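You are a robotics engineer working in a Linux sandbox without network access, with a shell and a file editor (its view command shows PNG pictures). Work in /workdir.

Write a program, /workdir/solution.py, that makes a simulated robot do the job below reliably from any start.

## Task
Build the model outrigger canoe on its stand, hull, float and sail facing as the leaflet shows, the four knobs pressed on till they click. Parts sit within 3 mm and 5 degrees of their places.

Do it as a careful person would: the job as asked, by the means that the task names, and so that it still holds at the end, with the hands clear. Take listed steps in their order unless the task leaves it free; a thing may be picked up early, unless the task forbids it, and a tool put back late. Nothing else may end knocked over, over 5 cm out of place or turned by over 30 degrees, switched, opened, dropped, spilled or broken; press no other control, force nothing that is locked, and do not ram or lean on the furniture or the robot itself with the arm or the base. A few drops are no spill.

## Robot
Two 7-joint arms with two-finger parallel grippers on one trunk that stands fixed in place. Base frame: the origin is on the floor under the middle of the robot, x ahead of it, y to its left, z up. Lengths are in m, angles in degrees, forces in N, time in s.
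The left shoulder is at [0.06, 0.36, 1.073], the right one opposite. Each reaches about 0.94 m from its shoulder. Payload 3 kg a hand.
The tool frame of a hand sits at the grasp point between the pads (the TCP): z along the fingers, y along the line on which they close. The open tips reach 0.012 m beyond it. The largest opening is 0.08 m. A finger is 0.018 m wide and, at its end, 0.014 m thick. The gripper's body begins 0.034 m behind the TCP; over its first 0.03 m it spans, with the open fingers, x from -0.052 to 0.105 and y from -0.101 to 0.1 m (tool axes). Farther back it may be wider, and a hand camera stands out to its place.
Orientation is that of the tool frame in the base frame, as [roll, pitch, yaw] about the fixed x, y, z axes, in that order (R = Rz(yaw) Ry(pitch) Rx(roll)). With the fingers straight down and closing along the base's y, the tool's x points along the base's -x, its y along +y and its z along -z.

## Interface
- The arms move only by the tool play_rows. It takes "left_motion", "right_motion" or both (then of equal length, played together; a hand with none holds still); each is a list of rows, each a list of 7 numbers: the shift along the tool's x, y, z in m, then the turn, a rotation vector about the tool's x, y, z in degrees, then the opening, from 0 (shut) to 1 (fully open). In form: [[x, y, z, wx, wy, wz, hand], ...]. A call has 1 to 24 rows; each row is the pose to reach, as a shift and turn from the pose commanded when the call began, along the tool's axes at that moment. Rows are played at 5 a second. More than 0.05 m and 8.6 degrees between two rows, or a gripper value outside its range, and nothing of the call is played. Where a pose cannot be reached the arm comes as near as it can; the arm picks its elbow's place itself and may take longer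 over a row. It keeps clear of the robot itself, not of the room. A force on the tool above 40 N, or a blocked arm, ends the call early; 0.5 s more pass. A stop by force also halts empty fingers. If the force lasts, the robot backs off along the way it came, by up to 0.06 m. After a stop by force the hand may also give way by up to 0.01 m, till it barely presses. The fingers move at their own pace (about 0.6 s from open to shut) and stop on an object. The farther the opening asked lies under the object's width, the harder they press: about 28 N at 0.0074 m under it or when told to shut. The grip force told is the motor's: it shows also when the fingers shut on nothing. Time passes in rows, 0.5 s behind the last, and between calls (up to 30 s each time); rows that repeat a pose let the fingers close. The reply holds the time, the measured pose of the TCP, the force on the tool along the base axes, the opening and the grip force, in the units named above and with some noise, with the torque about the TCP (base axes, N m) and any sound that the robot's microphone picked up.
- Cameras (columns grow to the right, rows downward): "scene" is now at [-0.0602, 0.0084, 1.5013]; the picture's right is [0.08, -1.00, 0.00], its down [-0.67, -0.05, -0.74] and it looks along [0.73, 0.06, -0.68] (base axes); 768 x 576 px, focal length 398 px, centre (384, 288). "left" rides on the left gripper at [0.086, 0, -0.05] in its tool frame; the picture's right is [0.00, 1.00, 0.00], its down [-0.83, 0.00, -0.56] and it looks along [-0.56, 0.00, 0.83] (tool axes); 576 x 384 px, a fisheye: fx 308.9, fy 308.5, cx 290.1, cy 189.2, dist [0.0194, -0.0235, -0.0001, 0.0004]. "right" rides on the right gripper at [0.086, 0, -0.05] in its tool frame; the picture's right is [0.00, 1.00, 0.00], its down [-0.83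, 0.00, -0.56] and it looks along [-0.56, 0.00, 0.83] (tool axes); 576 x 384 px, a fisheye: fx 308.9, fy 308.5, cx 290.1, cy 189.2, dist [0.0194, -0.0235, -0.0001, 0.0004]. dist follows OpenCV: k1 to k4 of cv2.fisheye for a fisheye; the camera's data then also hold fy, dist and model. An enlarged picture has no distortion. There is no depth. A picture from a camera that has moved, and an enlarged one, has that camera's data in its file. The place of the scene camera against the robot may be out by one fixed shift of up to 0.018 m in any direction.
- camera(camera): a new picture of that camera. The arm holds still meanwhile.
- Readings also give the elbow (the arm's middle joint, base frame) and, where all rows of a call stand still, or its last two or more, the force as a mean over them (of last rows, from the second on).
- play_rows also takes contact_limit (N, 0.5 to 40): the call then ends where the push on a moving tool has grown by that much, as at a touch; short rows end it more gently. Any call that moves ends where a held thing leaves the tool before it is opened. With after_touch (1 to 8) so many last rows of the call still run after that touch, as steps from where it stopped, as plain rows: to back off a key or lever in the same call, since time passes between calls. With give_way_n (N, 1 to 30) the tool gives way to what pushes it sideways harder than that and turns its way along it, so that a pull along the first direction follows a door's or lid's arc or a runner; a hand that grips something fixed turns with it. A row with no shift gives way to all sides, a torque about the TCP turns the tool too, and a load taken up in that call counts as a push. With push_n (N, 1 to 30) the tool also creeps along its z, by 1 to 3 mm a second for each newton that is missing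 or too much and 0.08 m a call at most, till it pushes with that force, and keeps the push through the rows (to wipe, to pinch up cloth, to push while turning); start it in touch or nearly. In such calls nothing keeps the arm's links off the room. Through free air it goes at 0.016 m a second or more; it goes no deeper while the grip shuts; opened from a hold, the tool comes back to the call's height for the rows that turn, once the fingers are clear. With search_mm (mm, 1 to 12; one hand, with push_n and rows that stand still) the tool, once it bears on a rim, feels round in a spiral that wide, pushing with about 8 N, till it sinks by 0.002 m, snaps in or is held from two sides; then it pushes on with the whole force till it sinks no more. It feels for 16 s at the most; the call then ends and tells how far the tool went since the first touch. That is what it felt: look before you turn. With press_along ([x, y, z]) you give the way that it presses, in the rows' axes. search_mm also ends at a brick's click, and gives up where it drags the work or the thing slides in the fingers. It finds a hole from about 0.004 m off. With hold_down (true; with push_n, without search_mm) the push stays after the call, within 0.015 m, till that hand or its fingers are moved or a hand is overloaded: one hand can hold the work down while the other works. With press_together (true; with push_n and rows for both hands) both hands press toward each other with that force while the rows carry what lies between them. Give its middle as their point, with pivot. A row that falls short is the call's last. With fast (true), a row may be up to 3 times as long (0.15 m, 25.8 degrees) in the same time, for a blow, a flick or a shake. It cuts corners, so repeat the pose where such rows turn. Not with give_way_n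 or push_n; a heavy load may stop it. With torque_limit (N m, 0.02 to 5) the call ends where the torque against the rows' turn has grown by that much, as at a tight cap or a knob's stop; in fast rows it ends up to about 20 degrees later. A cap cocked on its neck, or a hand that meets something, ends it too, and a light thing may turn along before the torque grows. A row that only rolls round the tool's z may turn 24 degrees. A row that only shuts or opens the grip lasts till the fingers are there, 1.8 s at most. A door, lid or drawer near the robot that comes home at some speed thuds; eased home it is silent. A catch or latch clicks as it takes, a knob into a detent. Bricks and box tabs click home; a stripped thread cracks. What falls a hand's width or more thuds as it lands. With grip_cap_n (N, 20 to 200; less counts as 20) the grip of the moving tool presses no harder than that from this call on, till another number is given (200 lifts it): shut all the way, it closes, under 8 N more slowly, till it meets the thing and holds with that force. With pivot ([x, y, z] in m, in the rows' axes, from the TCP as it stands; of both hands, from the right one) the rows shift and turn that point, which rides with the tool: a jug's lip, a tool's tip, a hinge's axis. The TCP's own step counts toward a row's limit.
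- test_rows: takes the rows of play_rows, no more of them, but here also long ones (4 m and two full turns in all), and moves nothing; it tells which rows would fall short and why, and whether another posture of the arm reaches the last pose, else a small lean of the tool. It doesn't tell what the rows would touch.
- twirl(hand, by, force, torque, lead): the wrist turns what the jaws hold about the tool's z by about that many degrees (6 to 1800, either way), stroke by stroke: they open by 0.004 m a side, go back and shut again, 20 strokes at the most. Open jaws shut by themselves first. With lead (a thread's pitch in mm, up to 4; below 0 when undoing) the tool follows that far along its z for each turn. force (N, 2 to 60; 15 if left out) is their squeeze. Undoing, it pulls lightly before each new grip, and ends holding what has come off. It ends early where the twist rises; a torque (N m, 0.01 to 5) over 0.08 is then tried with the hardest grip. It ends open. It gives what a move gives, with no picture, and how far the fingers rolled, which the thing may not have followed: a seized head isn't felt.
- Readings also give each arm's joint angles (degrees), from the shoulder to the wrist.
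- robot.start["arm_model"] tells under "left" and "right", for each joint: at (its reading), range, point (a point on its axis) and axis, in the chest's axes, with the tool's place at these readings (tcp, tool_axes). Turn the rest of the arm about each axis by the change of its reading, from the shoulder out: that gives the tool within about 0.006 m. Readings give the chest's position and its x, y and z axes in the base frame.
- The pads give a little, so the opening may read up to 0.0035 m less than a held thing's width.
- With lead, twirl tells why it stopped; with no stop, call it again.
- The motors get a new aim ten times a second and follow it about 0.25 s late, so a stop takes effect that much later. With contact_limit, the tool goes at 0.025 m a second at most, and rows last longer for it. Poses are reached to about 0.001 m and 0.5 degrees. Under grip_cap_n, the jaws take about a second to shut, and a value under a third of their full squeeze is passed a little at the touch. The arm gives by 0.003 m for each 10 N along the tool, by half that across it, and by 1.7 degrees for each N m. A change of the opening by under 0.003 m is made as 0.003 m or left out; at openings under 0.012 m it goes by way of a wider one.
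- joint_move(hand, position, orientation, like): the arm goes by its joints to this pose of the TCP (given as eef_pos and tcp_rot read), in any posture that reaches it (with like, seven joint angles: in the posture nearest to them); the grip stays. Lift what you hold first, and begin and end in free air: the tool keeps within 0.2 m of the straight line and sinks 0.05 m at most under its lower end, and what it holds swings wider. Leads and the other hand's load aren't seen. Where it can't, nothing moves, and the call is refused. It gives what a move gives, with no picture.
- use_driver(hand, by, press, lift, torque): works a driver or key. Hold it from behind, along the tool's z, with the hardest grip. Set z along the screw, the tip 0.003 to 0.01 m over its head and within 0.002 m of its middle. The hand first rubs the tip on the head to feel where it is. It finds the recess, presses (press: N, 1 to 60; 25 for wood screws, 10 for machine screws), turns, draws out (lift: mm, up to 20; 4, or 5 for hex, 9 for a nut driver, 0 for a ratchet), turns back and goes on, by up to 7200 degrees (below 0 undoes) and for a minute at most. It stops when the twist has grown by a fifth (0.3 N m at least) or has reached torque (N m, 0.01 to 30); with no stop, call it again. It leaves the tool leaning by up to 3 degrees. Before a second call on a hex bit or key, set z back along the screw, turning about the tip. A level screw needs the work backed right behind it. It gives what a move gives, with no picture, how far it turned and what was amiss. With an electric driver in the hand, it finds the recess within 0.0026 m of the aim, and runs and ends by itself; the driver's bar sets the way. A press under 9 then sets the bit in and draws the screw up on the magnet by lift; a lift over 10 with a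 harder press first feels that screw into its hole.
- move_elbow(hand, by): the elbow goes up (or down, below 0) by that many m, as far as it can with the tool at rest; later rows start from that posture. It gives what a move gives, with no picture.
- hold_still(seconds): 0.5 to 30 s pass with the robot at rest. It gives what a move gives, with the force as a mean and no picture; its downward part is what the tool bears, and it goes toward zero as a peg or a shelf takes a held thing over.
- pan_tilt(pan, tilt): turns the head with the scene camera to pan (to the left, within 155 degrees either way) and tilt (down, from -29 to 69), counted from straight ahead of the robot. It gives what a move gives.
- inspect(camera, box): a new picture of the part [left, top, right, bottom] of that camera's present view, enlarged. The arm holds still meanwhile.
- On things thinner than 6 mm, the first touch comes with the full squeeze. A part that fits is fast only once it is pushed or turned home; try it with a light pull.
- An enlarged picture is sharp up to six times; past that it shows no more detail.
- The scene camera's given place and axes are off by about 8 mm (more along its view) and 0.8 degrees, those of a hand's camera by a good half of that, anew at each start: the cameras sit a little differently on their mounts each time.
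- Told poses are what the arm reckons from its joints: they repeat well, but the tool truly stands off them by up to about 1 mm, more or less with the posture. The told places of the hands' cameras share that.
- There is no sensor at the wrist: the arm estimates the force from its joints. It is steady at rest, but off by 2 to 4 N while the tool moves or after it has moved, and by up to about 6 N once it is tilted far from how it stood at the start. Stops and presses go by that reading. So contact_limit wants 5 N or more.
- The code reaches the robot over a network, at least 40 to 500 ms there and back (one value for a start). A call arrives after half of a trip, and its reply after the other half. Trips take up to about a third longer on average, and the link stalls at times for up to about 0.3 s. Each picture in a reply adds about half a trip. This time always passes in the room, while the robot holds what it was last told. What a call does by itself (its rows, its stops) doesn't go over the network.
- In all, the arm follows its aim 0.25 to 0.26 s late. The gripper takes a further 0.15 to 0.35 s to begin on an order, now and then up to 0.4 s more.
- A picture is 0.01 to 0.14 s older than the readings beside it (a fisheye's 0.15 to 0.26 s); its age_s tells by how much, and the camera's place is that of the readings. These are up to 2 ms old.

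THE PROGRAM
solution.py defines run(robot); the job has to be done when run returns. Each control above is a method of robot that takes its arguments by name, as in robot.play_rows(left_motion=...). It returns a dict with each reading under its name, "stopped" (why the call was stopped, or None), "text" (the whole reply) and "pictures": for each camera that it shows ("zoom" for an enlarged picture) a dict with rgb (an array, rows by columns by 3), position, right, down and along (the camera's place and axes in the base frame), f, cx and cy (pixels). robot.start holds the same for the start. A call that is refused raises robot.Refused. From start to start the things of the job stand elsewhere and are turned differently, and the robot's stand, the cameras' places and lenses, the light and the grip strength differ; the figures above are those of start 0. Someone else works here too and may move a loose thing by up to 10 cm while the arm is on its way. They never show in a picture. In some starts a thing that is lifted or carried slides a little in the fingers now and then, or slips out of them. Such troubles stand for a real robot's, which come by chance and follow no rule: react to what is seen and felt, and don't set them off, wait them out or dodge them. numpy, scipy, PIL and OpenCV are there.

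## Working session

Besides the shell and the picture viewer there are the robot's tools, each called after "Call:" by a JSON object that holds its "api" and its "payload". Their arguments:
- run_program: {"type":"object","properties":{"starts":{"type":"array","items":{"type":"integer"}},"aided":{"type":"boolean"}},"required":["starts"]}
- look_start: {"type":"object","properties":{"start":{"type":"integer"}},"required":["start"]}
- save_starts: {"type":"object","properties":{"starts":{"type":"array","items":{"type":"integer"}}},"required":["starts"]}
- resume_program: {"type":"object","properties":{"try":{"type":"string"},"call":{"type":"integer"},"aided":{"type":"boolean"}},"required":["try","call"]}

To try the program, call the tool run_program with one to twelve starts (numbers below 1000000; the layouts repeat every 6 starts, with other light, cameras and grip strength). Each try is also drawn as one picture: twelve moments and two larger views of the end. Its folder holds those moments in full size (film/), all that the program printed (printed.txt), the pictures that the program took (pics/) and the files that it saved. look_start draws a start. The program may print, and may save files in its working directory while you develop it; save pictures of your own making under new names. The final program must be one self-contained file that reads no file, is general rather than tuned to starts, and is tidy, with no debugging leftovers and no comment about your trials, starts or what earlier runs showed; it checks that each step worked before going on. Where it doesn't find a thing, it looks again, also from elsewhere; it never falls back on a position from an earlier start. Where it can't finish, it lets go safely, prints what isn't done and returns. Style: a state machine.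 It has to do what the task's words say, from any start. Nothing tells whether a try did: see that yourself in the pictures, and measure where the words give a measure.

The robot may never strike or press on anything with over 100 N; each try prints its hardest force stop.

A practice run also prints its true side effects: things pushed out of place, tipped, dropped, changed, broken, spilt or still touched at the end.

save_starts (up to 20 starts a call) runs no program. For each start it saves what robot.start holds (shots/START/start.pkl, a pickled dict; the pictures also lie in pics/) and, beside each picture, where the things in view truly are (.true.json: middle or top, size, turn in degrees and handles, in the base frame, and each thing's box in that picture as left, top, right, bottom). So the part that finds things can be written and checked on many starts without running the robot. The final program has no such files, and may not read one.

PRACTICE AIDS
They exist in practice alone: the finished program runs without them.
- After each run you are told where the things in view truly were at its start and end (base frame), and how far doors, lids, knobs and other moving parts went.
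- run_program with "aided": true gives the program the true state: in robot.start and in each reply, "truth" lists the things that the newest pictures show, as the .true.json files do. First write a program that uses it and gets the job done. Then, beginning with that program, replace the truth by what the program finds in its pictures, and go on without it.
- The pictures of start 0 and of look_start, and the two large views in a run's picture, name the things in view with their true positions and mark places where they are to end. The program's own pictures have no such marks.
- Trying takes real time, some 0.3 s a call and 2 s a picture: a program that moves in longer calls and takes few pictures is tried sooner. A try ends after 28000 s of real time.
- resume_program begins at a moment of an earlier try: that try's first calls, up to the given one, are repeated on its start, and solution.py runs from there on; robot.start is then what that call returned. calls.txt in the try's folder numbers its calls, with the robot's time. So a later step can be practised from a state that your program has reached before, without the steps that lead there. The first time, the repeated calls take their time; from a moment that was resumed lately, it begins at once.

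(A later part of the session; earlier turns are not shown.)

```bash
cd /workdir; cat src/60_room.py
```

```text
# -------------------------------------------- the leaflet, the room and plans

@dataclass(eq=False)
class Step:
    """A part's place on its base, and how far it slides into that place."""
    name: str
    kind: str
    base: str
    place: tuple
    depth: float

    @property
    def joint(self):
        """The point of the part that has to meet its place first."""
        return np.array([-26 * MM * (self.kind == 'cover'), 0, 0])

    def goal(self, bases, twist=0.0):
        x, y, z, yaw = self.place
        pose = bases[self.base] @ flat(x * MM, y * MM, z * MM, yaw)
        if self.kind == 'boom':
            near, far = (carry(bases[kind], np.array([x, 0, z]) * MM) for kind in ('float', 'hull'))
            along = unit(far - near)
            across = unit(np.cross(pose[:3, 2], along))
            pose = frame((near + far) / 2, np.c_[along, across, np.cross(along, across)])
        return pose @ flat(0, 0, 0, twist)


ENDS = (('bow', 1), ('stern', -1))
STEPS = [Step('hull', 'hull', 'stand', (0, HULL_Y, CRADLE, 0), 6 * MM),
         Step('float', 'float', 'stand', (0, FLOAT_Y, CRADLE, 0), 6 * MM),
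         *(Step(f'{end} cover', 'cover', 'hull', (side * (PEG_X + 26), 0, DECK, 90 - 90 * side), 11 * MM)
           for end, side in ENDS),
         *(Step(f'{end} seat', 'seat', 'hull', (side * SEAT_X, 0, DECK - 10.5, 0), 10.5 * MM) for end, side in ENDS),
         *(Step(f'{end} boom', 'boom', 'hull', (side * PIN_X, -48, DECK, 90), 18 * MM) for end, side in ENDS),
         *(Step(f'{end} knob of the {base}', 'knob', base, (side * PIN_X, 0, DECK + 10, 0), 8 * MM)
           for base in ('hull', 'float') for end, side in ENDS),
         Step('sail', 'sail', 'hull', (STEP_X, 0, DECK - 25, 0), 25 * MM)]
KIT = dict(stand=1, hull=1, leaflet=1, holder=1, sail=1, float=1, cover=2, seat=2, boom=2, knob=4)
TWISTS = dict(seat=(0, 180), boom=(0, 180), knob=range(0, 360, 30))

# Where the tool point goes in a part's frame (mm), the tool's yaw there, the width it grips and how poor that is.
GRIPS = dict(
    stand=[((0, FLOAT_Y, 31), yaw, 33, 0) for yaw in (0, 180)],
    hull=[((x, 0, 38), yaw, 48, abs(x) / 10) for x in (0, -15, 15) for yaw in (0, 180)],
    float=[((x, 0, 21.5), yaw, 24, abs(x) / 30) for x in (0, -15, 15, 28, -78, -88) for yaw in (0, 180)],
    cover=[((40, 0, 34), 0, 8, 0), ((40, 0, 34), 180, 8, 4), ((-39, 0, 13.5), 0, 41, 3), ((-39, 0, 13.5), 180, 41, 3)],
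    seat=[((0, 0, 24), yaw, 48, 0) for yaw in (0, 180)] + [((0, 0, 20), yaw, 22, 2) for yaw in (90, 270)],
    boom=[((x, 0, 13.5), yaw, 14, abs(x) / 25) for x in (-70, *range(-60, 61, 12), 70) for yaw in (0, 180)],
    knob=[((0, 0, 13.5), yaw, 16, 0) for yaw in range(0, 360, 30)],
    sail=[((0, 0, 212), yaw, 12, 0) for yaw in range(0, 360, 30)])
TILTS = (0, 8, -8, 16, -16, 24, -24, 32, 40)

# Where a part that lies anyhow can be pinched (mm), the fingers' line of closing, the width and how poor that is.
X, Y, Z = np.eye(3)
PINCHES = dict(
    hull=[((x, 0, 39), Y, 48, abs(x) / 15) for x in (0, -15, 15, -30, 30)]
    + [((x, 0, 57), X, 20, 2) for x in (-PEG_X, PEG_X)],
    float=[((x, 0, 19), Y, 24, abs(x) / 40) for x in (0, -25, 25, -78, 78)]
    + [((x, 0, 19), turn('x', roll) @ Y, 23, 2) for x in (-78, 78) for roll in range(20, 180, 20)]
    + [((x, 0, z), X, width, cost) for x in (-PIN_X, PIN_X)
       for z, width, cost in ((42, 12, 0), (47, 12, 1), (58, 6, 3))],
    cover=[((40, 0, 32), Y, 8, 0), ((-39, 0, 6), Y, 41, 0), ((40, 0, 32), turn('y', 15) @ X, 13.5, 1),
           ((-42, 0, 6), Z, 11.4, 1), ((-4, -11, 6), Z, 11.4, 1), ((-4, 11, 6), Z, 11.4, 1), ((22, 0, 6), Y, 22, 3)],
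    seat=[((0, 0, 14.5), Y, 48, 0), ((0, 0, 4), Y, 30.5, 1), ((0, 0, 9), Z, 18.3, 0)]
    + [((0, y, 14.5), X, 22, 0) for y in (0, -15, 15)],
    boom=[((x, 0, 5), line, width, abs(x) / 40) for x in range(-60, 61, 20) for line, width in ((Y, 14), (Z, 9.7))],
    knob=[((0, 0, 6), turn('z', yaw) @ X, 16, 0) for yaw in range(0, 180, 15)] + [((0, 0, 7.5), Z, 15, 1)],
    sail=[((0, 0, 40), turn('z', yaw) @ X, 12, 0) for yaw in range(0, 180, 20)])
LEANS = np.array([frame(rotation=Rotation.from_rotvec((x, y, 0), degrees=True).as_matrix())
                  for x, y in itertools.product(range(-180, 181, 10), repeat=2) if np.hypot(x, y) <= 180])


def spare_to_grip(kind):
    return (20 if kind == 'sail' else 12) * MM


def spare_to_release(kind):
    return (20 if kind == 'sail' else 7) * MM


def grip_in_part(point, yaw, tilt):
    """A tilted tool keeps the fingertips' lowest corner as high as an upright one does."""
    pose = tool_pose(np.array(point) * MM, yaw, tilt)
    rise = 12 * (np.cos(tilt * DEG) - 1) + 9 * abs(np.sin(tilt * DEG))
    return shifted(pose, np.r_[-6 * pose[:2, 2], rise] * MM)


def grips_on(thing):
    """The grips on a thing, by number: (tool pose in the thing's frame, width, how poor it is)."""
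    if not thing.astray:
        return {number: (grip_in_part(point, yaw, tilt), width * MM, cost + abs(tilt) / 10)
                for number, ((point, yaw, width, cost), tilt) in enumerate(itertools.product(GRIPS[thing.kind], TILTS))}
    grips, up, floor = {}, thing.pose[2, :3], thing.corners[:, 2].min() + 0.5 * MM
    ways = itertools.product(PINCHES[thing.kind], (-1, 1), range(0, 360, 8), (0, 3 * MM, 6 * MM))
    for number, ((point, line, width, cost), side, tilt, rise) in enumerate(ways):
        across = unit(np.cross(line, (1, 2, 3)))
        along = across * np.cos(tilt * DEG) + np.cross(line, across) * np.sin(tilt * DEG)
        if abs(line @ up) > 0.5 or along @ up > -0.6:
            continue
        grip = frame((point - 4 * along) * MM, np.c_[np.cross(side * line, along), side * line, along])
        rise += max(0, floor - gripper_bottom((thing.pose @ grip)[None], width * MM + spare_to_grip(thing.kind))[0])
        if rise < 10 * MM and -rise * along @ up < 7 * MM:
            grip = shifted(grip, rise * up)
            cost += 4 * abs(line @ up) + (1 + along @ up) + rise / (6 * MM)
            if thing.kind != 'sail':
                cost += ways_down(thing, inverse(grip), width * MM)[0][0]
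            grips[number] = grip, width * MM, cost
    return grips


def ways_down(thing, in_tool, width):
    """(cost, pose) to let a load go in, so that it tips upright onto the origin: the less it has to fall, the better.

    The sail can't stand by itself, so it is laid down. A cover rolls onto its side unless it tips off its wide end,
    with no finger under it.
    """
    poses, corners = LEANS[LEANS[:, 2, :3] @ in_tool[2, :3] < -0.17].copy(), thing.shape.extremes
    tools, ups = poses @ inverse(in_tool), poses[:, 2, :3]
    gripper = gripper_bottom(tools, width + spare_to_release(thing.kind)) - 0.3 * MM
    pivots = corners[(ups @ corners.T).argmin(1)]
    turned = np.einsum('nij,nj->ni', poses[:, :3, :3], pivots)
    fall = np.maximum(0, turned[:, 2] - gripper)
    poses[:, :3, 3] = np.c_[pivots[:, :2], fall] - turned
    costs = np.abs(np.arccos(ups[:, 2].clip(-1, 1)) / DEG - 90 * (thing.kind == 'sail')) / 10 + fall / (5 * MM)
    if thing.kind == 'cover':
        costs += 20 * (np.abs(ups[:, 1]) + np.maximum(0, -ups[:, 0]) + np.maximum(0, np.abs(tools[:, 2, 1]) - 0.35))
    return [(costs[index], poses[index]) for index in np.argsort(costs)[:8]]


def gripper_bottom(poses, opening):
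    """Per tool pose: the height of the gripper's lowest point, less the room to leave there."""
    boxes = gripper_boxes(opening)
    return ((corners_of(boxes) @ poses[:, 2, :3].T).min(1) - boxes[:, 6:]).min(0) + poses[:, 2, 3]


def corners_of(boxes):
    return np.stack([boxes[:, index] for index in itertools.product((0, 3), (1, 4), (2, 5))], 1)


def gripper_boxes(opening):
    """Rows of (low corner, high corner, room to leave) in the tool frame."""
    gap = opening / MM / 2
    boxes = [(-25, -102, -46, 25, 102, -34, 3), (-32, -102, -100, 32, 102, -45, 3), (-53, -19, -90, -25, 19, -43, 3),
             (68, -17, -80, 106, 17, -39, 3), (25, -17, -100, 70, 17, -52, 3), (-48, -48, -160, 48, 48, -100, 5)]
    finger = (9, 0, 14.5, -6, 12, 0.7), (10.5, 8, 22, -15, -6, 1), (12, 3, 27, -34, -15, 2)
    for side, (x, near, far, low, high, room) in itertools.product((-1, 1), finger):
        y = sorted((side * (gap + near), side * (gap + far)))
        boxes.append((-x, y[0], low, x, y[1], high, room))
    return np.array(boxes) * MM


@dataclass(eq=False)
class Thing:
    """A thing is built in once it has a step; it is astray when it doesn't stand upright on the table."""
    kind: str
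    pose: np.ndarray
    step: Step = None
    astray: bool = False

    @property
    def shape(self):
        return SHAPES[self.kind]

    @property
    def middle(self):
        return carry(self.pose, self.shape.middle)

    @property
    def corners(self):
        return carry(self.pose, self.shape.corners)

    @property
    def cloud(self):
        return carry(self.pose, self.shape.cloud)


def cloud_of(things):
    return np.concatenate([np.zeros((0, 3))] + [thing.cloud for thing in things])


def canoe(stand, steps):
    """The stand at this pose with what these steps build on it."""
    bases = dict(stand=stand)
    for step in STEPS[:2]:
        bases[step.kind] = step.goal(bases)
    return [Thing('stand', stand)] + [Thing(step.kind, step.goal(bases), step) for step in steps]


@dataclass
class Load:
    thing: Thing
    in_tool: np.ndarray
    width: float
    pinched: bool

    def is_gone(self, width):
        return width < 2 * MM or width < 0.6 * self.width

    @property
    def droop(self):
        """How far it may tip down on the way, where its weight hangs to one side of the fingers."""
        lever = abs(carry(self.in_tool, self.thing.shape.middle)[0])
        return 0.0 if self.thing.kind == 'sail' else min(lever, 0.035)


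@dataclass
class Plan:
    """Which hand takes a thing how, and which of the offered goals it serves."""
    hand: Hand
    grip: np.ndarray
    width: float
    goal: int
    cost: float
    choice: tuple


class Clearance:
    """The room that the table, the wall and some points leave for one hand at one opening, with or without a load."""

    def __init__(self, room, hand, opening, points, load=None):
        self.room, self.arm, self.boxes, self.points, self.load = room, hand.arm, gripper_boxes(opening), points, load

    def gaps(self, poses, boxes, points):
        """Per pose and box: its distance from the nearest obstacle, less the room to leave."""
        corners, gaps = corners_of(boxes), []
        for pose in poses:
            placed = carry(pose, corners)
            low, high = placed.min((0, 1)) - 0.02, placed.max((0, 1)) + 0.02
            local = carry(inverse(pose), points[np.all((points > low) & (points < high), 1)])[:, None]
            outside = np.maximum(np.maximum(boxes[:, :3] - local, local - boxes[:, 3:6]), 0)
            to_points = np.sqrt(np.einsum('pbi,pbi->pb', outside, outside).min(0, initial=0.02 ** 2))
            to_room = np.minimum(placed[..., 2].min(1) - self.room.height, low[1] - self.room.right)
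            gaps.append(np.minimum(to_points, to_room) - boxes[:, 6])
        return np.array(gaps)

    def arm_fits(self, poses):
        joints, reached = self.arm.solve(np.array(poses))
        balls = self.arm.balls(joints)
        _, right, bottom = balls.min((0, 1)) - BALL
        if not reached.all() or bottom < self.room.height or right < self.room.right + 0.015:
            return False
        tall = cKDTree(np.r_[self.points[self.points[:, 2] > bottom], [(9, 9, 9)]])
        return tall.query(balls, distance_upper_bound=0.1)[0].min() > BALL

    def approach(self, pose, height):
        """What it costs to come straight down on this pose; None where the arm can't."""
        poses = [raised(pose, rise) for rise in np.linspace(0, height, 4)]
        gaps = self.gaps(poses, self.boxes, self.points)
        if gaps.min() < 0 or not self.arm_fits(poses):
            return None
        return 2 * max(0, 1 - gaps[:, :6].min() / (8 * MM))

    def is_free(self, way, margin):
        poses = way[:1] + [pose for a, b in zip(way, way[1:]) for pose in self.arm.line(a, b, 0.02)]
        if self.gaps(poses, self.boxes, self.points).min() < margin:
            return False
        if self.load and margin > 0:
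            box = np.r_[self.load.thing.shape.low, self.load.thing.shape.high, 0][None]
            points = np.r_[self.points, cloud_of(self.room.built()) + UP * self.load.droop]
            if self.gaps(np.array(poses) @ self.load.in_tool, box, points).min() < margin:
                return False
        return self.arm_fits(poses[1:])

    def exits(self, end):
        """Pairs of poses by which the hand gets into the open: straight up, then perhaps back or upright."""
        for rise in (0, 0.02, 0.04, 0.065, 0.095, 0.14, 0.2, 0.27):
            top = raised(end, rise)
            if rise and not self.is_free([raised(end, 0.01), top], -2 * MM):
                return
            onward = [top] + [shifted(top, (-pull, 0, pull / 2)) for pull in (0.08, 0.2) if top[0, 3] - pull > 0.4]
            if top[2, 2] > -0.95:
                onward.append(tool_pose(top[:3, 3] + UP * 0.08, heading(top) / DEG))
            yield from ([top, pose] for pose in onward if self.is_free([top, pose], 0.008))

    def access(self, pose, height):
        """Like approach, but the hand also has to get from there to above the loose parts."""
        cost, exits = self.approach(pose, height), self.exits(raised(pose, height))
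        return cost if cost is not None and any(way[1][2, 3] > self.room.height + 0.12 for way in exits) else None


class Room:
    """The table with the things on it, and the room that they leave for the arms."""

    def __init__(self):
        self.things = []
        self.height, self.front, self.right, self.left = 0.74, None, -np.inf, None

    def all(self, kind):
        return [thing for thing in self.things if thing.kind == kind]

    def the(self, kind):
        if not self.all(kind):
            raise Lost(f'the {kind} is not in sight')
        return self.all(kind)[0]

    def missing(self):
        return [kind for kind, count in KIT.items() if len(self.all(kind)) < count]

    def forget(self, thing):
        """A thing that isn't where it was has to be found anew, unless others are built on it."""
        bases = ['stand'] + [other.step.base for other in self.things if other.step]
        if thing in self.things and thing.kind not in bases:
            self.things.remove(thing)

    def to_do(self):
        return [step for step in STEPS if all(thing.step is not step for thing in self.things)]

    def others(self, *things):
        return [thing for thing in self.things if thing not in things]

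    def built(self):
        return [thing for thing in self.things if thing.step or thing.kind == 'stand']

    def loose(self):
        """The parts that are still to be fitted."""
        return [thing for thing in self.others(*self.built()) if thing.kind in GRIPS]

    def scene(self, *but):
        return [(thing.shape, thing.pose) for thing in self.others(*but)]

    def settle(self, thing):
        """A thing that seems to lie about on the table top lies right on it."""
        gap = thing.corners[:, 2].min() - self.height
        if gap < 3.5 * MM:
            thing.pose = raised(thing.pose, -gap)
            if lean_of(thing.pose) < 3 and thing.kind != 'sail':
                thing.pose, thing.astray = level(thing.pose, self.height), False

    def shift(self, thing, pose):
        """Give a thing a new pose; what is built on it goes along."""
        change = pose @ inverse(thing.pose)
        for other in self.others(thing):
            if other.step and (other.step.base == thing.kind or thing.kind == 'stand'):
                other.pose = change @ other.pose
        thing.pose = pose

    def riders(self):
        """The stand and all that would slide along with it."""
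        back = inverse(self.the('stand').pose)
        return self.built() + [thing for thing in self.loose()
                               if np.all(np.abs(carry(back, thing.middle)[:2]) < SHAPES['stand'].high[:2])]

    def slid(self, place, *but):
        """The riders as they would stand with the stand at this place."""
        change = place @ inverse(self.the('stand').pose)
        return [Thing(thing.kind, change @ thing.pose) for thing in self.riders() if thing not in but]

    def can_slide(self, place):
        """Whether the stand gets to this place without running into anything."""
        stand, points = self.the('stand').pose, cKDTree(np.r_[cloud_of(self.others(*self.riders())), [(9, 9, 9)]])
        gaps = [points.query(cloud_of(self.slid(between(stand, place, share))), distance_upper_bound=0.02)[0].min()
                for share in np.linspace(0, 1, 2 + int(apart(stand, place)[0] / 0.012))]
        return min(gaps) > min(gaps[0] - MM, 7 * MM)

    def is_clear(self, thing, *but):
        """Whether the thing has room where it is."""
        return cKDTree(thing.cloud).query(cloud_of(self.others(*but)), distance_upper_bound=0.03)[0].min() > 0.012

    def overlaps(self, thing):
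        """Whether a good share of the thing would be inside another one."""
        points = carry(thing.pose, thing.shape.paint[0][1])
        return any(shape.contains(carry(inverse(pose), points)).mean() > 0.25 for shape, pose in self.scene(thing))

    def plan(self, hands, thing, goals, depth=0.0, around=None, around_goal=None, keep=None):
        """The best way to take a thing to one of the goals (None: just to take it); keep is a plan to prefer."""
        around = self.others(thing) if around is None else around
        here, there = cloud_of(around + [thing]), cloud_of(around if around_goal is None else around_goal)
        grips, options = grips_on(thing), []
        numbers, tools = np.array(list(grips)), np.array([grip[0] for grip in grips.values()])
        for hand in hands if grips else []:
            picks, can_pick = hand.arm.solve(thing.pose @ tools)
            usable = np.flatnonzero(can_pick)
            for number, goal in enumerate(goals if len(usable) else []):
                places, can_place = hand.arm.solve((thing.pose if goal is None else goal) @ tools[usable])
                ends = np.stack([picks[usable], places])
                strain = (np.abs(ends[..., 6]) / 4 + 2 * (ends[..., 5] < NEAR_FLIP)).sum(0) + (places[:, 3] < 45 * DEG)
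                for index, extra in zip(numbers[usable[can_place]], strain[can_place]):
                    kept = keep is not None and keep.choice == (hand.side, index, number)
                    options.append((grips[index][2] + extra - 20 * kept, hand, index, number))
        best, taking = None, {}
        for cost, hand, index, number in sorted(options, key=lambda option: option[0]):
            if best and cost >= best.cost:
                break
            grip, width, _ = grips[index]
            if (hand, index) not in taking:
                clearance = Clearance(self, hand, width + spare_to_grip(thing.kind), here)
                taking[hand, index] = clearance.access(thing.pose @ grip, 0.045)
            extras = [taking[hand, index]]
            if extras[0] is not None and goals[number] is not None:
                clearance = Clearance(self, hand, width + spare_to_release(thing.kind), there)
                extras.append(clearance.access(goals[number] @ grip, depth + 0.03))
            if None not in extras and (best is None or cost + sum(extras) < best.cost):
                best = Plan(hand, grip, width, number, cost + sum(extras), (hand.side, index, number))
        return best

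    def free_places(self, thing, around, rest=np.eye(4)):
        """Poses for a thing on the bare table, with room to tip upright, in easy reach and near by; the best first."""
        points = cloud_of(around)
        low, tall = (cKDTree(np.r_[points[points[:, 2] > self.height + z, :2], [(9, 9)]]) for z in (-1, 0.045))
        grid = itertools.product(np.arange(self.front + 0.05, 0.8, 0.025),
                                 np.arange(self.right + 0.14, self.left - 0.1, 0.025), range(0, 360, 45))
        poses = np.array([flat(x, y, self.height, yaw) for x, y, yaw in grid])
        marks = np.r_[thing.shape.cloud, carry(rest, thing.shape.cloud)][::1 + len(thing.shape.cloud) // 40]
        marks = carry_each(poses, marks)[..., :2]
        gap, headroom = (tree.query(marks, distance_upper_bound=cap)[0].min(1).clip(0, cap)
                         for tree, cap in ((low, 0.045), (tall, 0.11)))
        scores = gap + 0.3 * headroom - 0.1 * np.linalg.norm(poses[:, :2, 3] - thing.pose[:2, 3], axis=1)
        scores -= 0.1 * np.abs(poses[:, 0, 3] - 0.66) + 0.005 * np.abs(poses[:, 0, 0] * poses[:, 1, 0])
        inside = np.all((marks > (self.front + 0.02, self.right + 0.06)) & (marks < (1, self.left - 0.04)), (1, 2))
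        usable = np.flatnonzero((gap > 0.015) & inside)
        return poses[usable[np.argsort(-scores[usable])]] @ rest

    def places_for_load(self, hand, places):
        """Those of the places to which the hand can take its load, one by one; those hard on the wrist come last."""
        if not len(places):
            return
        thing, in_tool = hand.load.thing, hand.load.in_tool
        clearance = Clearance(self, hand, hand.width + spare_to_release(thing.kind), cloud_of(self.others(thing)))
        joints, reached = hand.arm.solve(places @ inverse(in_tool))
        for place in places[reached][np.argsort(joints[reached, 5] < NEAR_FLIP, kind='stable')][:250]:
            if clearance.approach(raised(place, MM) @ inverse(in_tool), 0.04) is not None:
                yield place

    def lookouts(self, hand, point, radius):
        """Tool poses from which the hand's camera sees a point closely from several sides."""
        clearance, poses = Clearance(self, hand, FULL_OPENING, cloud_of(self.things)), []
        for yaw in np.array([-120, -40, 40, 120]) + hand.arm.bearing(frame(point)) / DEG:
            options = (tool_pose(point, yaw, tilt) @ frame((-0.03, 0, -back - 0.6 * radius))
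                       for back in (0.08, 0.13, 0.2) for tilt in (-10, 10, -30, 30))
            poses += itertools.islice((pose for pose in options if clearance.approach(pose, 0.02) == 0), 1)
        return poses

    def way_out(self, hand):
        """The least shift along the table that takes the load from under what hangs over it."""
        cloud, points = hand.load.thing.cloud, cloud_of(self.others(hand.load.thing))
        plan_view, solid = cKDTree(cloud[:, :2]), cKDTree(points)
        clearance = Clearance(self, hand, hand.width, points)
        for length, yaw in [(0, 0), *itertools.product((0.015, 0.03, 0.05, 0.08), range(0, 360, 30))]:
            shift = turn('z', yaw) @ (length, 0, length and 2 * MM)
            offsets, nearest = plan_view.query((points - shift)[:, :2], distance_upper_bound=4 * MM)
            if np.any(points[offsets < 1, 2] > cloud[nearest[offsets < 1], 2] + 8 * MM):
                continue
            gaps = [solid.query(cloud + share * shift, distance_upper_bound=0.01)[0].min()
                    for share in (0, 0.3, 0.6, 1)]
            if not length or (min(gaps) > min(gaps[0] - MM, 3 * MM)
                              and clearance.is_free([hand.pose, shifted(hand.pose, shift)], -2 * MM)):
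                return shift
        return np.zeros(3)

    def way_off(self, hand):
        """The shift by which the hand leaves its load: up, or backwards where a finger lies under it."""
        thing, back = hand.load.thing, -0.035 * hand.pose[:3, 2]
        if abs(hand.pose[2, 1]) > 0.2:
            clearance = Clearance(self, hand, hand.width + spare_to_release(thing.kind), cloud_of(self.others(thing)))
            if clearance.is_free([hand.pose, shifted(hand.pose, back)], -2 * MM):
                return back
        return UP * 0.04

    def cruising_height(self, hand, target):
        """The hand passes over loose parts even where they have been moved; a load stays as low as that allows."""
        if not hand.load:
            return self.height + 0.14
        thing, ahead = hand.load.thing, (target - hand.pose)[:2, 3]
        tops = [other.corners[:, 2].max() for other in self.loose()
                if other.kind != 'sail' and (other.middle - thing.middle)[:2] @ ahead > 0]
        return max(tops, default=self.height) + 0.012 + hand.pose[2, 3] - thing.corners[:, 2].min()

    def toll(self, way, load):
        """The length of a way; for a load, what runs over the canoe's narrow gaps or the table's edge counts more."""
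        point = carry(load.in_tool, load.thing.shape.middle) if load else np.zeros(3)
        corners = np.array([carry(pose, point) for pose in way])
        lengths = np.linalg.norm(np.diff(corners, axis=0), axis=1)
        if load is None or load.thing.kind == 'hull':
            return lengths.sum()
        points = np.linspace(corners[:-1], corners[1:], 30)
        along, across, _ = carry(inverse(self.the('stand').pose), points).T
        risk = np.select([(np.abs(along) < 0.13) & (across < 0.06), points.T[0] < self.front + 0.05,
                          (np.abs(along) < 0.15) & (across < 0.09)], [10, 10, 3])
        return lengths @ (1 + risk.mean(1))

    def detour(self, clearance, start, end):
        """Waypoints that lower the toll on the way across; or none."""
        grid = itertools.product(clearance.arm.line(start, end)[::-2], np.arange(self.front + 0.05, 0.82, 0.02),
                                 (start[2, 3], end[2, 3]))
        vias = np.array([frame((x, pose[1, 3], z), pose[:3, :3]) for pose, x, z in grid])
        ways = [way for via in vias[clearance.arm.solve(vias)[1]]
                for way in ([via], [shifted(start, (via - start)[:3, 3] * (1, 0, 1)), via])]
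        direct, *tolls = (self.toll([start, *way, end], clearance.load) for way in [[]] + ways)
        ways = [ways[index] for index in np.argsort(tolls)[:50] if tolls[index] < direct - 0.1]
        return next((way for way in ways if clearance.is_free([start, *way, end], 0.012)), [])

    def route(self, hand, target):
        """Waypoints to the target: up, across where there is room, and down; None if there is no such way."""
        load, height = hand.load, self.cruising_height(hand, target)
        points = cloud_of(self.others(load and load.thing))
        clearance = Clearance(self, hand, max(hand.width, hand.opening), points, load)

        def cost(way):
            low, across = sum(max(0, height - pose[2, 3]) for pose in way[1:3]), self.toll(way[1:3], None)
            return self.toll([hand.pose] + way[:2], load) + across * (1 + 15 * low) + self.toll(way[2:], load)

        pairs = itertools.product(clearance.exits(hand.pose), clearance.exits(target))
        ways = sorted((out + back[::-1] + [target] for out, back in pairs), key=cost)
        way = next((way for margin in (0.015, 0.008) for way in ways if clearance.is_free(way[1:3], margin)), None)
        for option in [ways[0], way] if way and load else []:
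            vias = self.detour(clearance, *option[1:3])
            if vias:
                return option[:2] + vias + option[2:]
        return way
```

```bash
cd /workdir; sed -n 1,360p src/80_job.py
```

```text
# --------------------------------------------------------- the state machine

REST = dict(left=(0.45, 0.55, 1.05), right=(0.42, -0.36, 1.05))
OVERVIEWS = [dict(left=(0.55, 0.29, 1.12), right=(0.53, -0.16, 1.13)),
             dict(left=(0.66, 0.42, 1.1), right=(0.62, -0.02, 1.12)),
             dict(left=(0.62, 0.12, 1.1), right=(0.6, -0.34, 1.12))]
HALVES = dict(left=(-0.12, 0.62), right=(-0.52, 0.25))
HOVER, ENTRY = 2.5 * MM, 4 * MM  # a part is aimed so far over its place, and first lowered so far into it
HANDOVER = 70 * MM  # how far a hand draws back after passing the sail on
TIGHT = ('cover', 'seat', 'sail')  # the parts with least play
PROBES = [(0, 0), (0, 0), (-1, 0), (1, 0), (0, 1), (0, -1), (-2, 0), (2, 0)]  # where each attempt aims, in plays
LEAD = dict(hull=0.6 * MM, float=0.6 * MM, knob=0.4 * MM)  # their places are seen so much too far ahead
PRESS_LIMIT = 35  # N
PATIENCE, TROUBLE, DETOUR = 40, 3, 1  # what one step may spend, and what a trouble and a detour cost


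def say(*words):
    print(*words, flush=True)


class Skills:
    """Moving and looking, as the states need them."""

    def __init__(self, robot):
        readings = dict(robot.start)
        self.hands = {side: Hand(robot, side, readings) for side in ('left', 'right')}
        self.room = Room()

    def other(self, hand):
        return self.hands['left' if hand.side == 'right' else 'right']

    def free_hands(self):
        return [hand for hand in self.hands.values() if not hand.load]

    def go(self, hand, target):
        way = self.room.route(hand, target)
        if way is None:
            raise Trouble(f'there is no free way for the {hand.side} hand')
        hand.move(*way, stride=0.02 if hand.load else 0.04, roomy=True)

    def rest(self, hand):
        if not hand.load and apart(hand.pose, tool_pose(REST[hand.side]))[0] > 0.02:
            self.go(hand, tool_pose(REST[hand.side]))

    def travel(self, hand, target):
        self.rest(self.other(hand))
        self.go(hand, target)

    def grasp(self, thing, make_plan):
        """Look at the thing from close by and grip it; the plan is checked anew for the pose that is seen."""
        plan = make_plan(None)
        for _ in range(3):
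            if plan is None:
                break
            hand = plan.hand
            hand.opening = plan.width + spare_to_grip(thing.kind)
            self.travel(hand, raised(thing.pose @ plan.grip, 0.045))
            self.find(hand.look(thing.corners, 0.15), thing, leeway(thing))
            if thing.astray:
                self.room.settle(thing)
            former, plan = plan, make_plan(plan)
            if plan and plan.choice == former.choice:
                self.close_in(thing, plan)
                return plan
        raise Trouble(f'no grip on the {thing.kind} holds up at a closer look')

    def close_in(self, thing, plan):
        """Grip the thing where the hand's camera sees it, which takes out the arm's own error."""
        hand = plan.hand
        hand.move(raised(thing.pose @ plan.grip, 0.025))
        pose = self.see(hand.look(thing.corners, 0.12), thing, leeway(thing, closely=True))
        hand.move(raised(pose @ plan.grip, 0.012), stride=0.012)
        hand.move(pose @ plan.grip, stride=0.006)
        seen = inverse(hand.pose) @ pose
        hand.grip(0)
        if not max(plan.width - 6 * MM, 2.5 * MM) < hand.width < plan.width + (6 if thing.astray else 2) * MM:
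            self.room.forget(thing)
            raise Lost(f'the fingers shut on {hand.width / MM:.0f} mm, not on the {thing.kind}')
        in_tool = inverse(plan.grip)
        in_tool[[0, 2], 3] = seen[[0, 2], 3]
        hand.load = Load(thing, in_tool, hand.width, thing.astray)

    def lift(self, hand):
        """Draw the load up, the sail along its mast, and see how it hangs in the fingers."""
        thing = hand.load.thing
        if thing.kind == 'sail' and not thing.astray:
            hand.move(shifted(hand.pose, thing.pose[:3, 2] * 0.04), stride=0.008)
        else:
            clear = shifted(hand.pose, self.room.way_out(hand))
            hand.move(clear, raised(clear, 0.02), stride=0.008)
        self.find_load(hand.look(thing.corners, 0.2), hand)

    def release(self, hand, kind, way_out):
        hand.load = None
        hand.grip(hand.width + MM + spare_to_release(kind))
        hand.move(shifted(hand.pose, way_out), stride=0.01)

    def set_down(self, hand, places):
        """Lower the load on the first of the places that the hand can serve, and let go."""
        room, thing, back = self.room, hand.load.thing, inverse(hand.load.in_tool)
        places = (place for batch in places for place in itertools.islice(room.places_for_load(hand, batch), 6))
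        place = next((place for place in places if room.route(hand, raised(place, 0.02) @ back)), None)
        if place is None:
            raise Trouble(f'there is no free place for the {thing.kind}')
        self.travel(hand, raised(place, 0.02) @ back)
        with suppress(Lost):
            self.find_load(hand.look(thing.corners, 0.2), hand)
        hand.move(raised(place, 0.008) @ inverse(hand.load.in_tool), stride=0.006)
        hand.touch_down(thing.pose[2, 3] - place[2, 3])
        self.release(hand, thing.kind, room.way_off(hand))
        thing.pose = place

    def overview(self, places):
        """A wide view of its half of the table from each hand."""
        views = []
        for side, hand in self.hands.items():
            hand.opening = 0.0
            self.travel(hand, tool_pose(places[side], tilt=-18))
            hand.grip(0)
            views.append(hand.look([(x, y, self.room.height) for x in (0.5, 1.0) for y in HALVES[side]], 0))
        return views

    def examine(self, kind, point):
        """Look at a point closely from several sides; a part of this kind that lies there joins the room."""
        room, radius, views = self.room, SHAPES[kind].radius, []
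        hand, poses = max(((hand, room.lookouts(hand, point, radius)) for hand in self.free_hands()),
                          key=lambda pair: len(pair[1]) - np.linalg.norm(pair[0].pose[:3, 3] - point))
        around = point + np.array(list(itertools.product((-1, 1), (-1, 1), (0,)))) * (0.03 + 0.8 * radius)
        for pose in poses:
            hand.opening = FULL_OPENING
            self.travel(hand, pose)
            views.append(hand.look(around, 0.0, detail=2.5))
        thing = recognise(room, views, kind) if len(views) > 1 else None
        room.things += [thing] if thing else []
        return thing

    def see(self, view, thing, spread):
        """A thing's pose in the view; it has to be about where it is expected."""
        room = self.room
        fit = sight(view, thing, spread, room.scene(thing))
        if fit.merit < (0.52 if thing in room.built() else 0.58):
            room.forget(thing)
            raise Lost(f'the {thing.kind} is not where it was')
        return fit.pose

    def find(self, view, thing, spread):
        """Update a thing's pose from the view. The stand and what lies in its cradles are expected level."""
        room = self.room
        if thing.kind == 'stand' or (thing.step and thing.step.base == 'stand'):
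            room.shift(thing, level(thing.pose, room.height + CRADLE * MM * (thing.kind != 'stand')))
        room.shift(thing, self.see(view, thing, spread))

    def find_load(self, view, hand):
        """Update how the load lies in the fingers: it slides along the pads and swings between them."""
        thing, axes = hand.load.thing, hand.pose[:3, :3]
        lever, scene = thing.pose[:3, 3] - hand.pose[:3, 3], self.room.scene(thing)
        fit = sight(view, thing, spread_of((1, 0.4, 1), (0.6, 1.5, 1), axes, lever), scene)
        for enough, mm, degrees in ((0.8, (5, 0.7, 7), (2, 10, 3)), (0.6, (5, 1.5, 7), (8, 20, 8))):
            if min(fit.quality, fit.proof) < enough:
                slid = sight(view, thing, spread_of(mm, degrees, axes, lever), scene)
                fit = slid if slid.merit > fit.merit + 0.05 else fit
        self.accept_load(fit, hand)

    def accept_load(self, fit, hand):
        if fit.merit < 0.62:
            raise Lost(f'the {hand.load.thing.kind} is not seen in the fingers')
        hand.load.thing.pose, hand.load.in_tool = fit.pose, inverse(hand.pose) @ fit.pose


class Planner(Skills):
    """What to take next, where to put what is in the way, and where to slide the stand."""

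    def __init__(self, robot):
        super().__init__(robot)
        self.step = self.stand_home = self.work_place = None

    def stand_is_away(self):
        return apart(self.room.the('stand').pose, self.work_place)[0] > 0.02

    def track(self):
        """The stand all along its way to the work place, and the whole canoe there."""
        stand = self.room.the('stand').pose
        if not self.stand_is_away():
            return canoe(stand, STEPS)
        way = [Thing('stand', between(stand, self.work_place, share)) for share in (0, 0.3, 0.6)]
        return way + canoe(self.work_place, STEPS)

    def plan_step(self, thing, step, without=(), keep=None):
        """A plan for the step with this thing, among the things as they will stand when its turn comes."""
        room, earlier, away = self.room, STEPS[:STEPS.index(step)], self.stand_is_away()
        if thing.astray:
            return None
        built = room.built()
        if away or step is not self.step:
            built = canoe(self.work_place if away else room.the('stand').pose, earlier)
        gone = {other.kind for other in earlier + [step]} if step is not self.step else ()
        rest = [other for other in room.others(thing, *room.built(), *without) if other.kind not in gone]
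        bases = {other.kind: other.pose for other in built}
        goals = [step.goal(bases, twist) for twist in TWISTS.get(step.kind, (0,))]
        if step.kind == 'hull' and away:
            return room.plan([self.hands['right']], thing, goals, step.depth, room.built() + rest, built + rest, keep)
        return room.plan(self.free_hands(), thing, goals, step.depth, built + rest, keep=keep)

    def next_step_for(self, thing):
        return next(step for step in self.room.to_do() if step.kind == thing.kind)

    def in_the_way(self, thing, pose):
        """Whether the stand would run into the thing at this pose, or the canoe would all but shut it in."""
        track, placed = cloud_of(self.track()), Thing(thing.kind, pose)
        gaps, nearest = cKDTree(track).query(placed.cloud)
        if not 0.012 < gaps.min() < 0.15:
            return gaps.min() < 0.15
        placed.pose = shifted(pose, 6 * MM * unit((track[nearest[gaps.argmin()]] - placed.middle) * (1, 1, 0)))
        return self.plan_step(placed, self.next_step_for(thing), [thing]) is None

    def free_places(self, thing, rest=np.eye(4)):
        return self.room.free_places(thing, self.room.others(thing) + self.track(), rest)

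    def spare_places(self, thing):
        """A free place to which the thing can be taken, and from which it can be fitted; or none."""
        room, hands = self.room, self.free_hands()
        if room.plan(hands, thing, [None]) is None:
            return []
        if thing.astray:
            return [None]
        places = (place for place in self.free_places(thing)[:60] if room.plan(hands, thing, [place])
                  and self.plan_step(Thing(thing.kind, place), self.next_step_for(thing), [thing])
                  and not self.in_the_way(thing, place))
        return list(itertools.islice(places, 1))

    def places_to_let_go(self, hand):
        """Batches of poses for the load, from the most upright that the grip allows on."""
        room, thing = self.room, hand.load.thing
        for _, rest in ways_down(thing, hand.load.in_tool, hand.width):
            if thing.kind != 'hull':
                yield self.free_places(thing, rest)
            yield room.free_places(thing, room.others(thing), rest)

    def neighbours(self, thing):
        """The loose parts that keep the hands off this one or prop it up, the nearest first."""
        room, points = self.room, cKDTree(thing.cloud)
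        gaps = {other: points.query(other.cloud)[0].min() for other in room.loose()
                if other is not thing and other.kind != 'sail'}
        near = [other for other in sorted(gaps, key=gaps.get) if gaps[other] < 0.13]
        if room.plan(self.free_hands(), thing, [None], around=room.others(thing, *near)):
            return near
        return [other for other in near if thing.astray and gaps[other] < 4 * MM]

    def handle(self):
        """The stand is slid by the float, or by its cradle while that is empty."""
        return next((thing for thing in self.room.built() if thing.kind == 'float'), self.room.the('stand'))

    def plan_slide(self, place, keep=None):
        room, handle = self.room, self.handle()
        goal = place @ inverse(room.the('stand').pose) @ handle.pose
        around = room.slid(place, handle) + room.others(*room.riders())
        return room.plan(self.free_hands(), handle, [goal], around_goal=around, keep=keep)

    def stand_places(self, thing):
        """Places near by to which the stand can be slid so that the thing is no longer shut in, the best first."""
        room, options = self.room, []
        for shift in itertools.product((0, -0.015, 0.03, 0.06), (0, -0.04, 0.04, -0.08, 0.08), [0]):
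            place = shifted(room.the('stand').pose, shift)
            if any(shift) and thing not in room.riders() and room.can_slide(place):
                around = room.slid(place) + room.others(thing, *room.riders())
                plan = room.plan(self.free_hands(), thing, [None], around=around)
                options += [(plan.cost + 20 * np.linalg.norm(shift), place)] if plan else []
        return (place for _, place in sorted(options, key=lambda option: option[0]) if self.plan_slide(place))


class Job(Planner):
    """Each state is a method that returns the next state."""

    def __init__(self, robot):
        super().__init__(robot)
        self.hand = self.thing = self.place = None
        self.twist = self.attempt = 0
        self.patience, self.unsure, self.doubts = PATIENCE, False, []

    def run(self):
        state = self.calibrate
        while state:
            try:
                state = state() if self.patience > 0 else self.give_up()
            except (Trouble, ValueError) as trouble:
                say('Trouble:', trouble)
                self.patience -= TROUBLE
                state = self.recover

    # ---- what has to be set aside

    def has_to_move(self, thing):
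        """Whether a loose part has fallen over, or lies in the way of the stand and the hull."""
        if thing.kind == 'sail':
            return thing.astray and self.step.kind == 'sail'
        crowded = thing.kind != 'hull' and (self.step.kind == 'hull' or self.stand_is_away())
        return thing.astray or (crowded and self.in_the_way(thing, thing.pose))

    def set_aside(self, things):
        """Choose the first of the things for which there is a spare place."""
        for thing in things:
            places = self.spare_places(thing)
            if places:
                self.thing, self.place = thing, places[0]
                return True
        return False

    # ---- the joint that is being made

    def goal(self):
        return self.step.goal({thing.kind: thing.pose for thing in self.room.built()}, self.twist)

    def miss(self):
        """How far the load's joint is off its place, along the axes of the room."""
        return carry(self.thing.pose, self.step.joint) - carry(self.goal(), self.step.joint)

    def look_at_joint(self, mm, lean=0.25):
        """Update the poses of the load and of its base from one picture."""
        hand, step = self.hand, self.step
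        around = np.array(list(itertools.product((-1, 1), repeat=3))) * (0.09, 0.09, 0)
        joint = carry(self.goal(), step.joint)
        if step.kind == 'sail':
            return self.look_at_foot(joint + UP * step.depth, mm)
        view = hand.look(np.r_[self.thing.corners, joint + around])
        self.find_load(view, hand)
        for kind in {'boom': ('hull', 'float'), 'hull': ()}.get(step.kind, (step.base,)):
            give = 0.15 if kind == 'stand' else lean
            self.find(view, self.room.the(kind), spread_of([mm, mm, 0.3 + give], [give, give, mm / 2]))

    def look_at_foot(self, hole, mm):
        """The mast's foot hangs far below the camera, so it takes a much enlarged picture."""
        hand, sail, hull = self.hand, self.thing, self.room.the('hull')
        former = sail.pose
        self.find_load(hand.look(sail.corners), hand)
        view = hand.look([hole, sail.pose[:3, 3]], 0.16, detail=5)
        self.find(view, hull, on_table('hull', mm, 0.2))
        spread = spread_of(0.2, (0.3, 0.3, 0.7), lever=sail.pose[:3, 3] - hand.pose[:3, 3])
        new, old = (sight(view, Thing('foot', pose), spread, self.room.scene(sail)) for pose in (sail.pose, former))
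        self.accept_load(old if old.merit > new.merit + 0.05 else new, hand)

    def in_place(self, thing):
        distance, angle = apart(thing.pose, self.goal())
        return distance < 3.5 * MM and (lean_of(thing.pose) if thing.kind == 'knob' else angle) < 3.5

    # ---- states: finding things

    def calibrate(self):
        for side, hand in self.hands.items():
            for places in OVERVIEWS:
                if hand.trust < 0.65:
                    hand.move(tool_pose(places[side]), stride=0.04, roomy=True)
                    hand.calibrate()
        return self.survey

    def survey(self):
        """Find the table and all that stands on it, from further places where something is missing."""
        room = self.room
        for places in OVERVIEWS:
            views = self.overview(places)
            if room.front is None:
```

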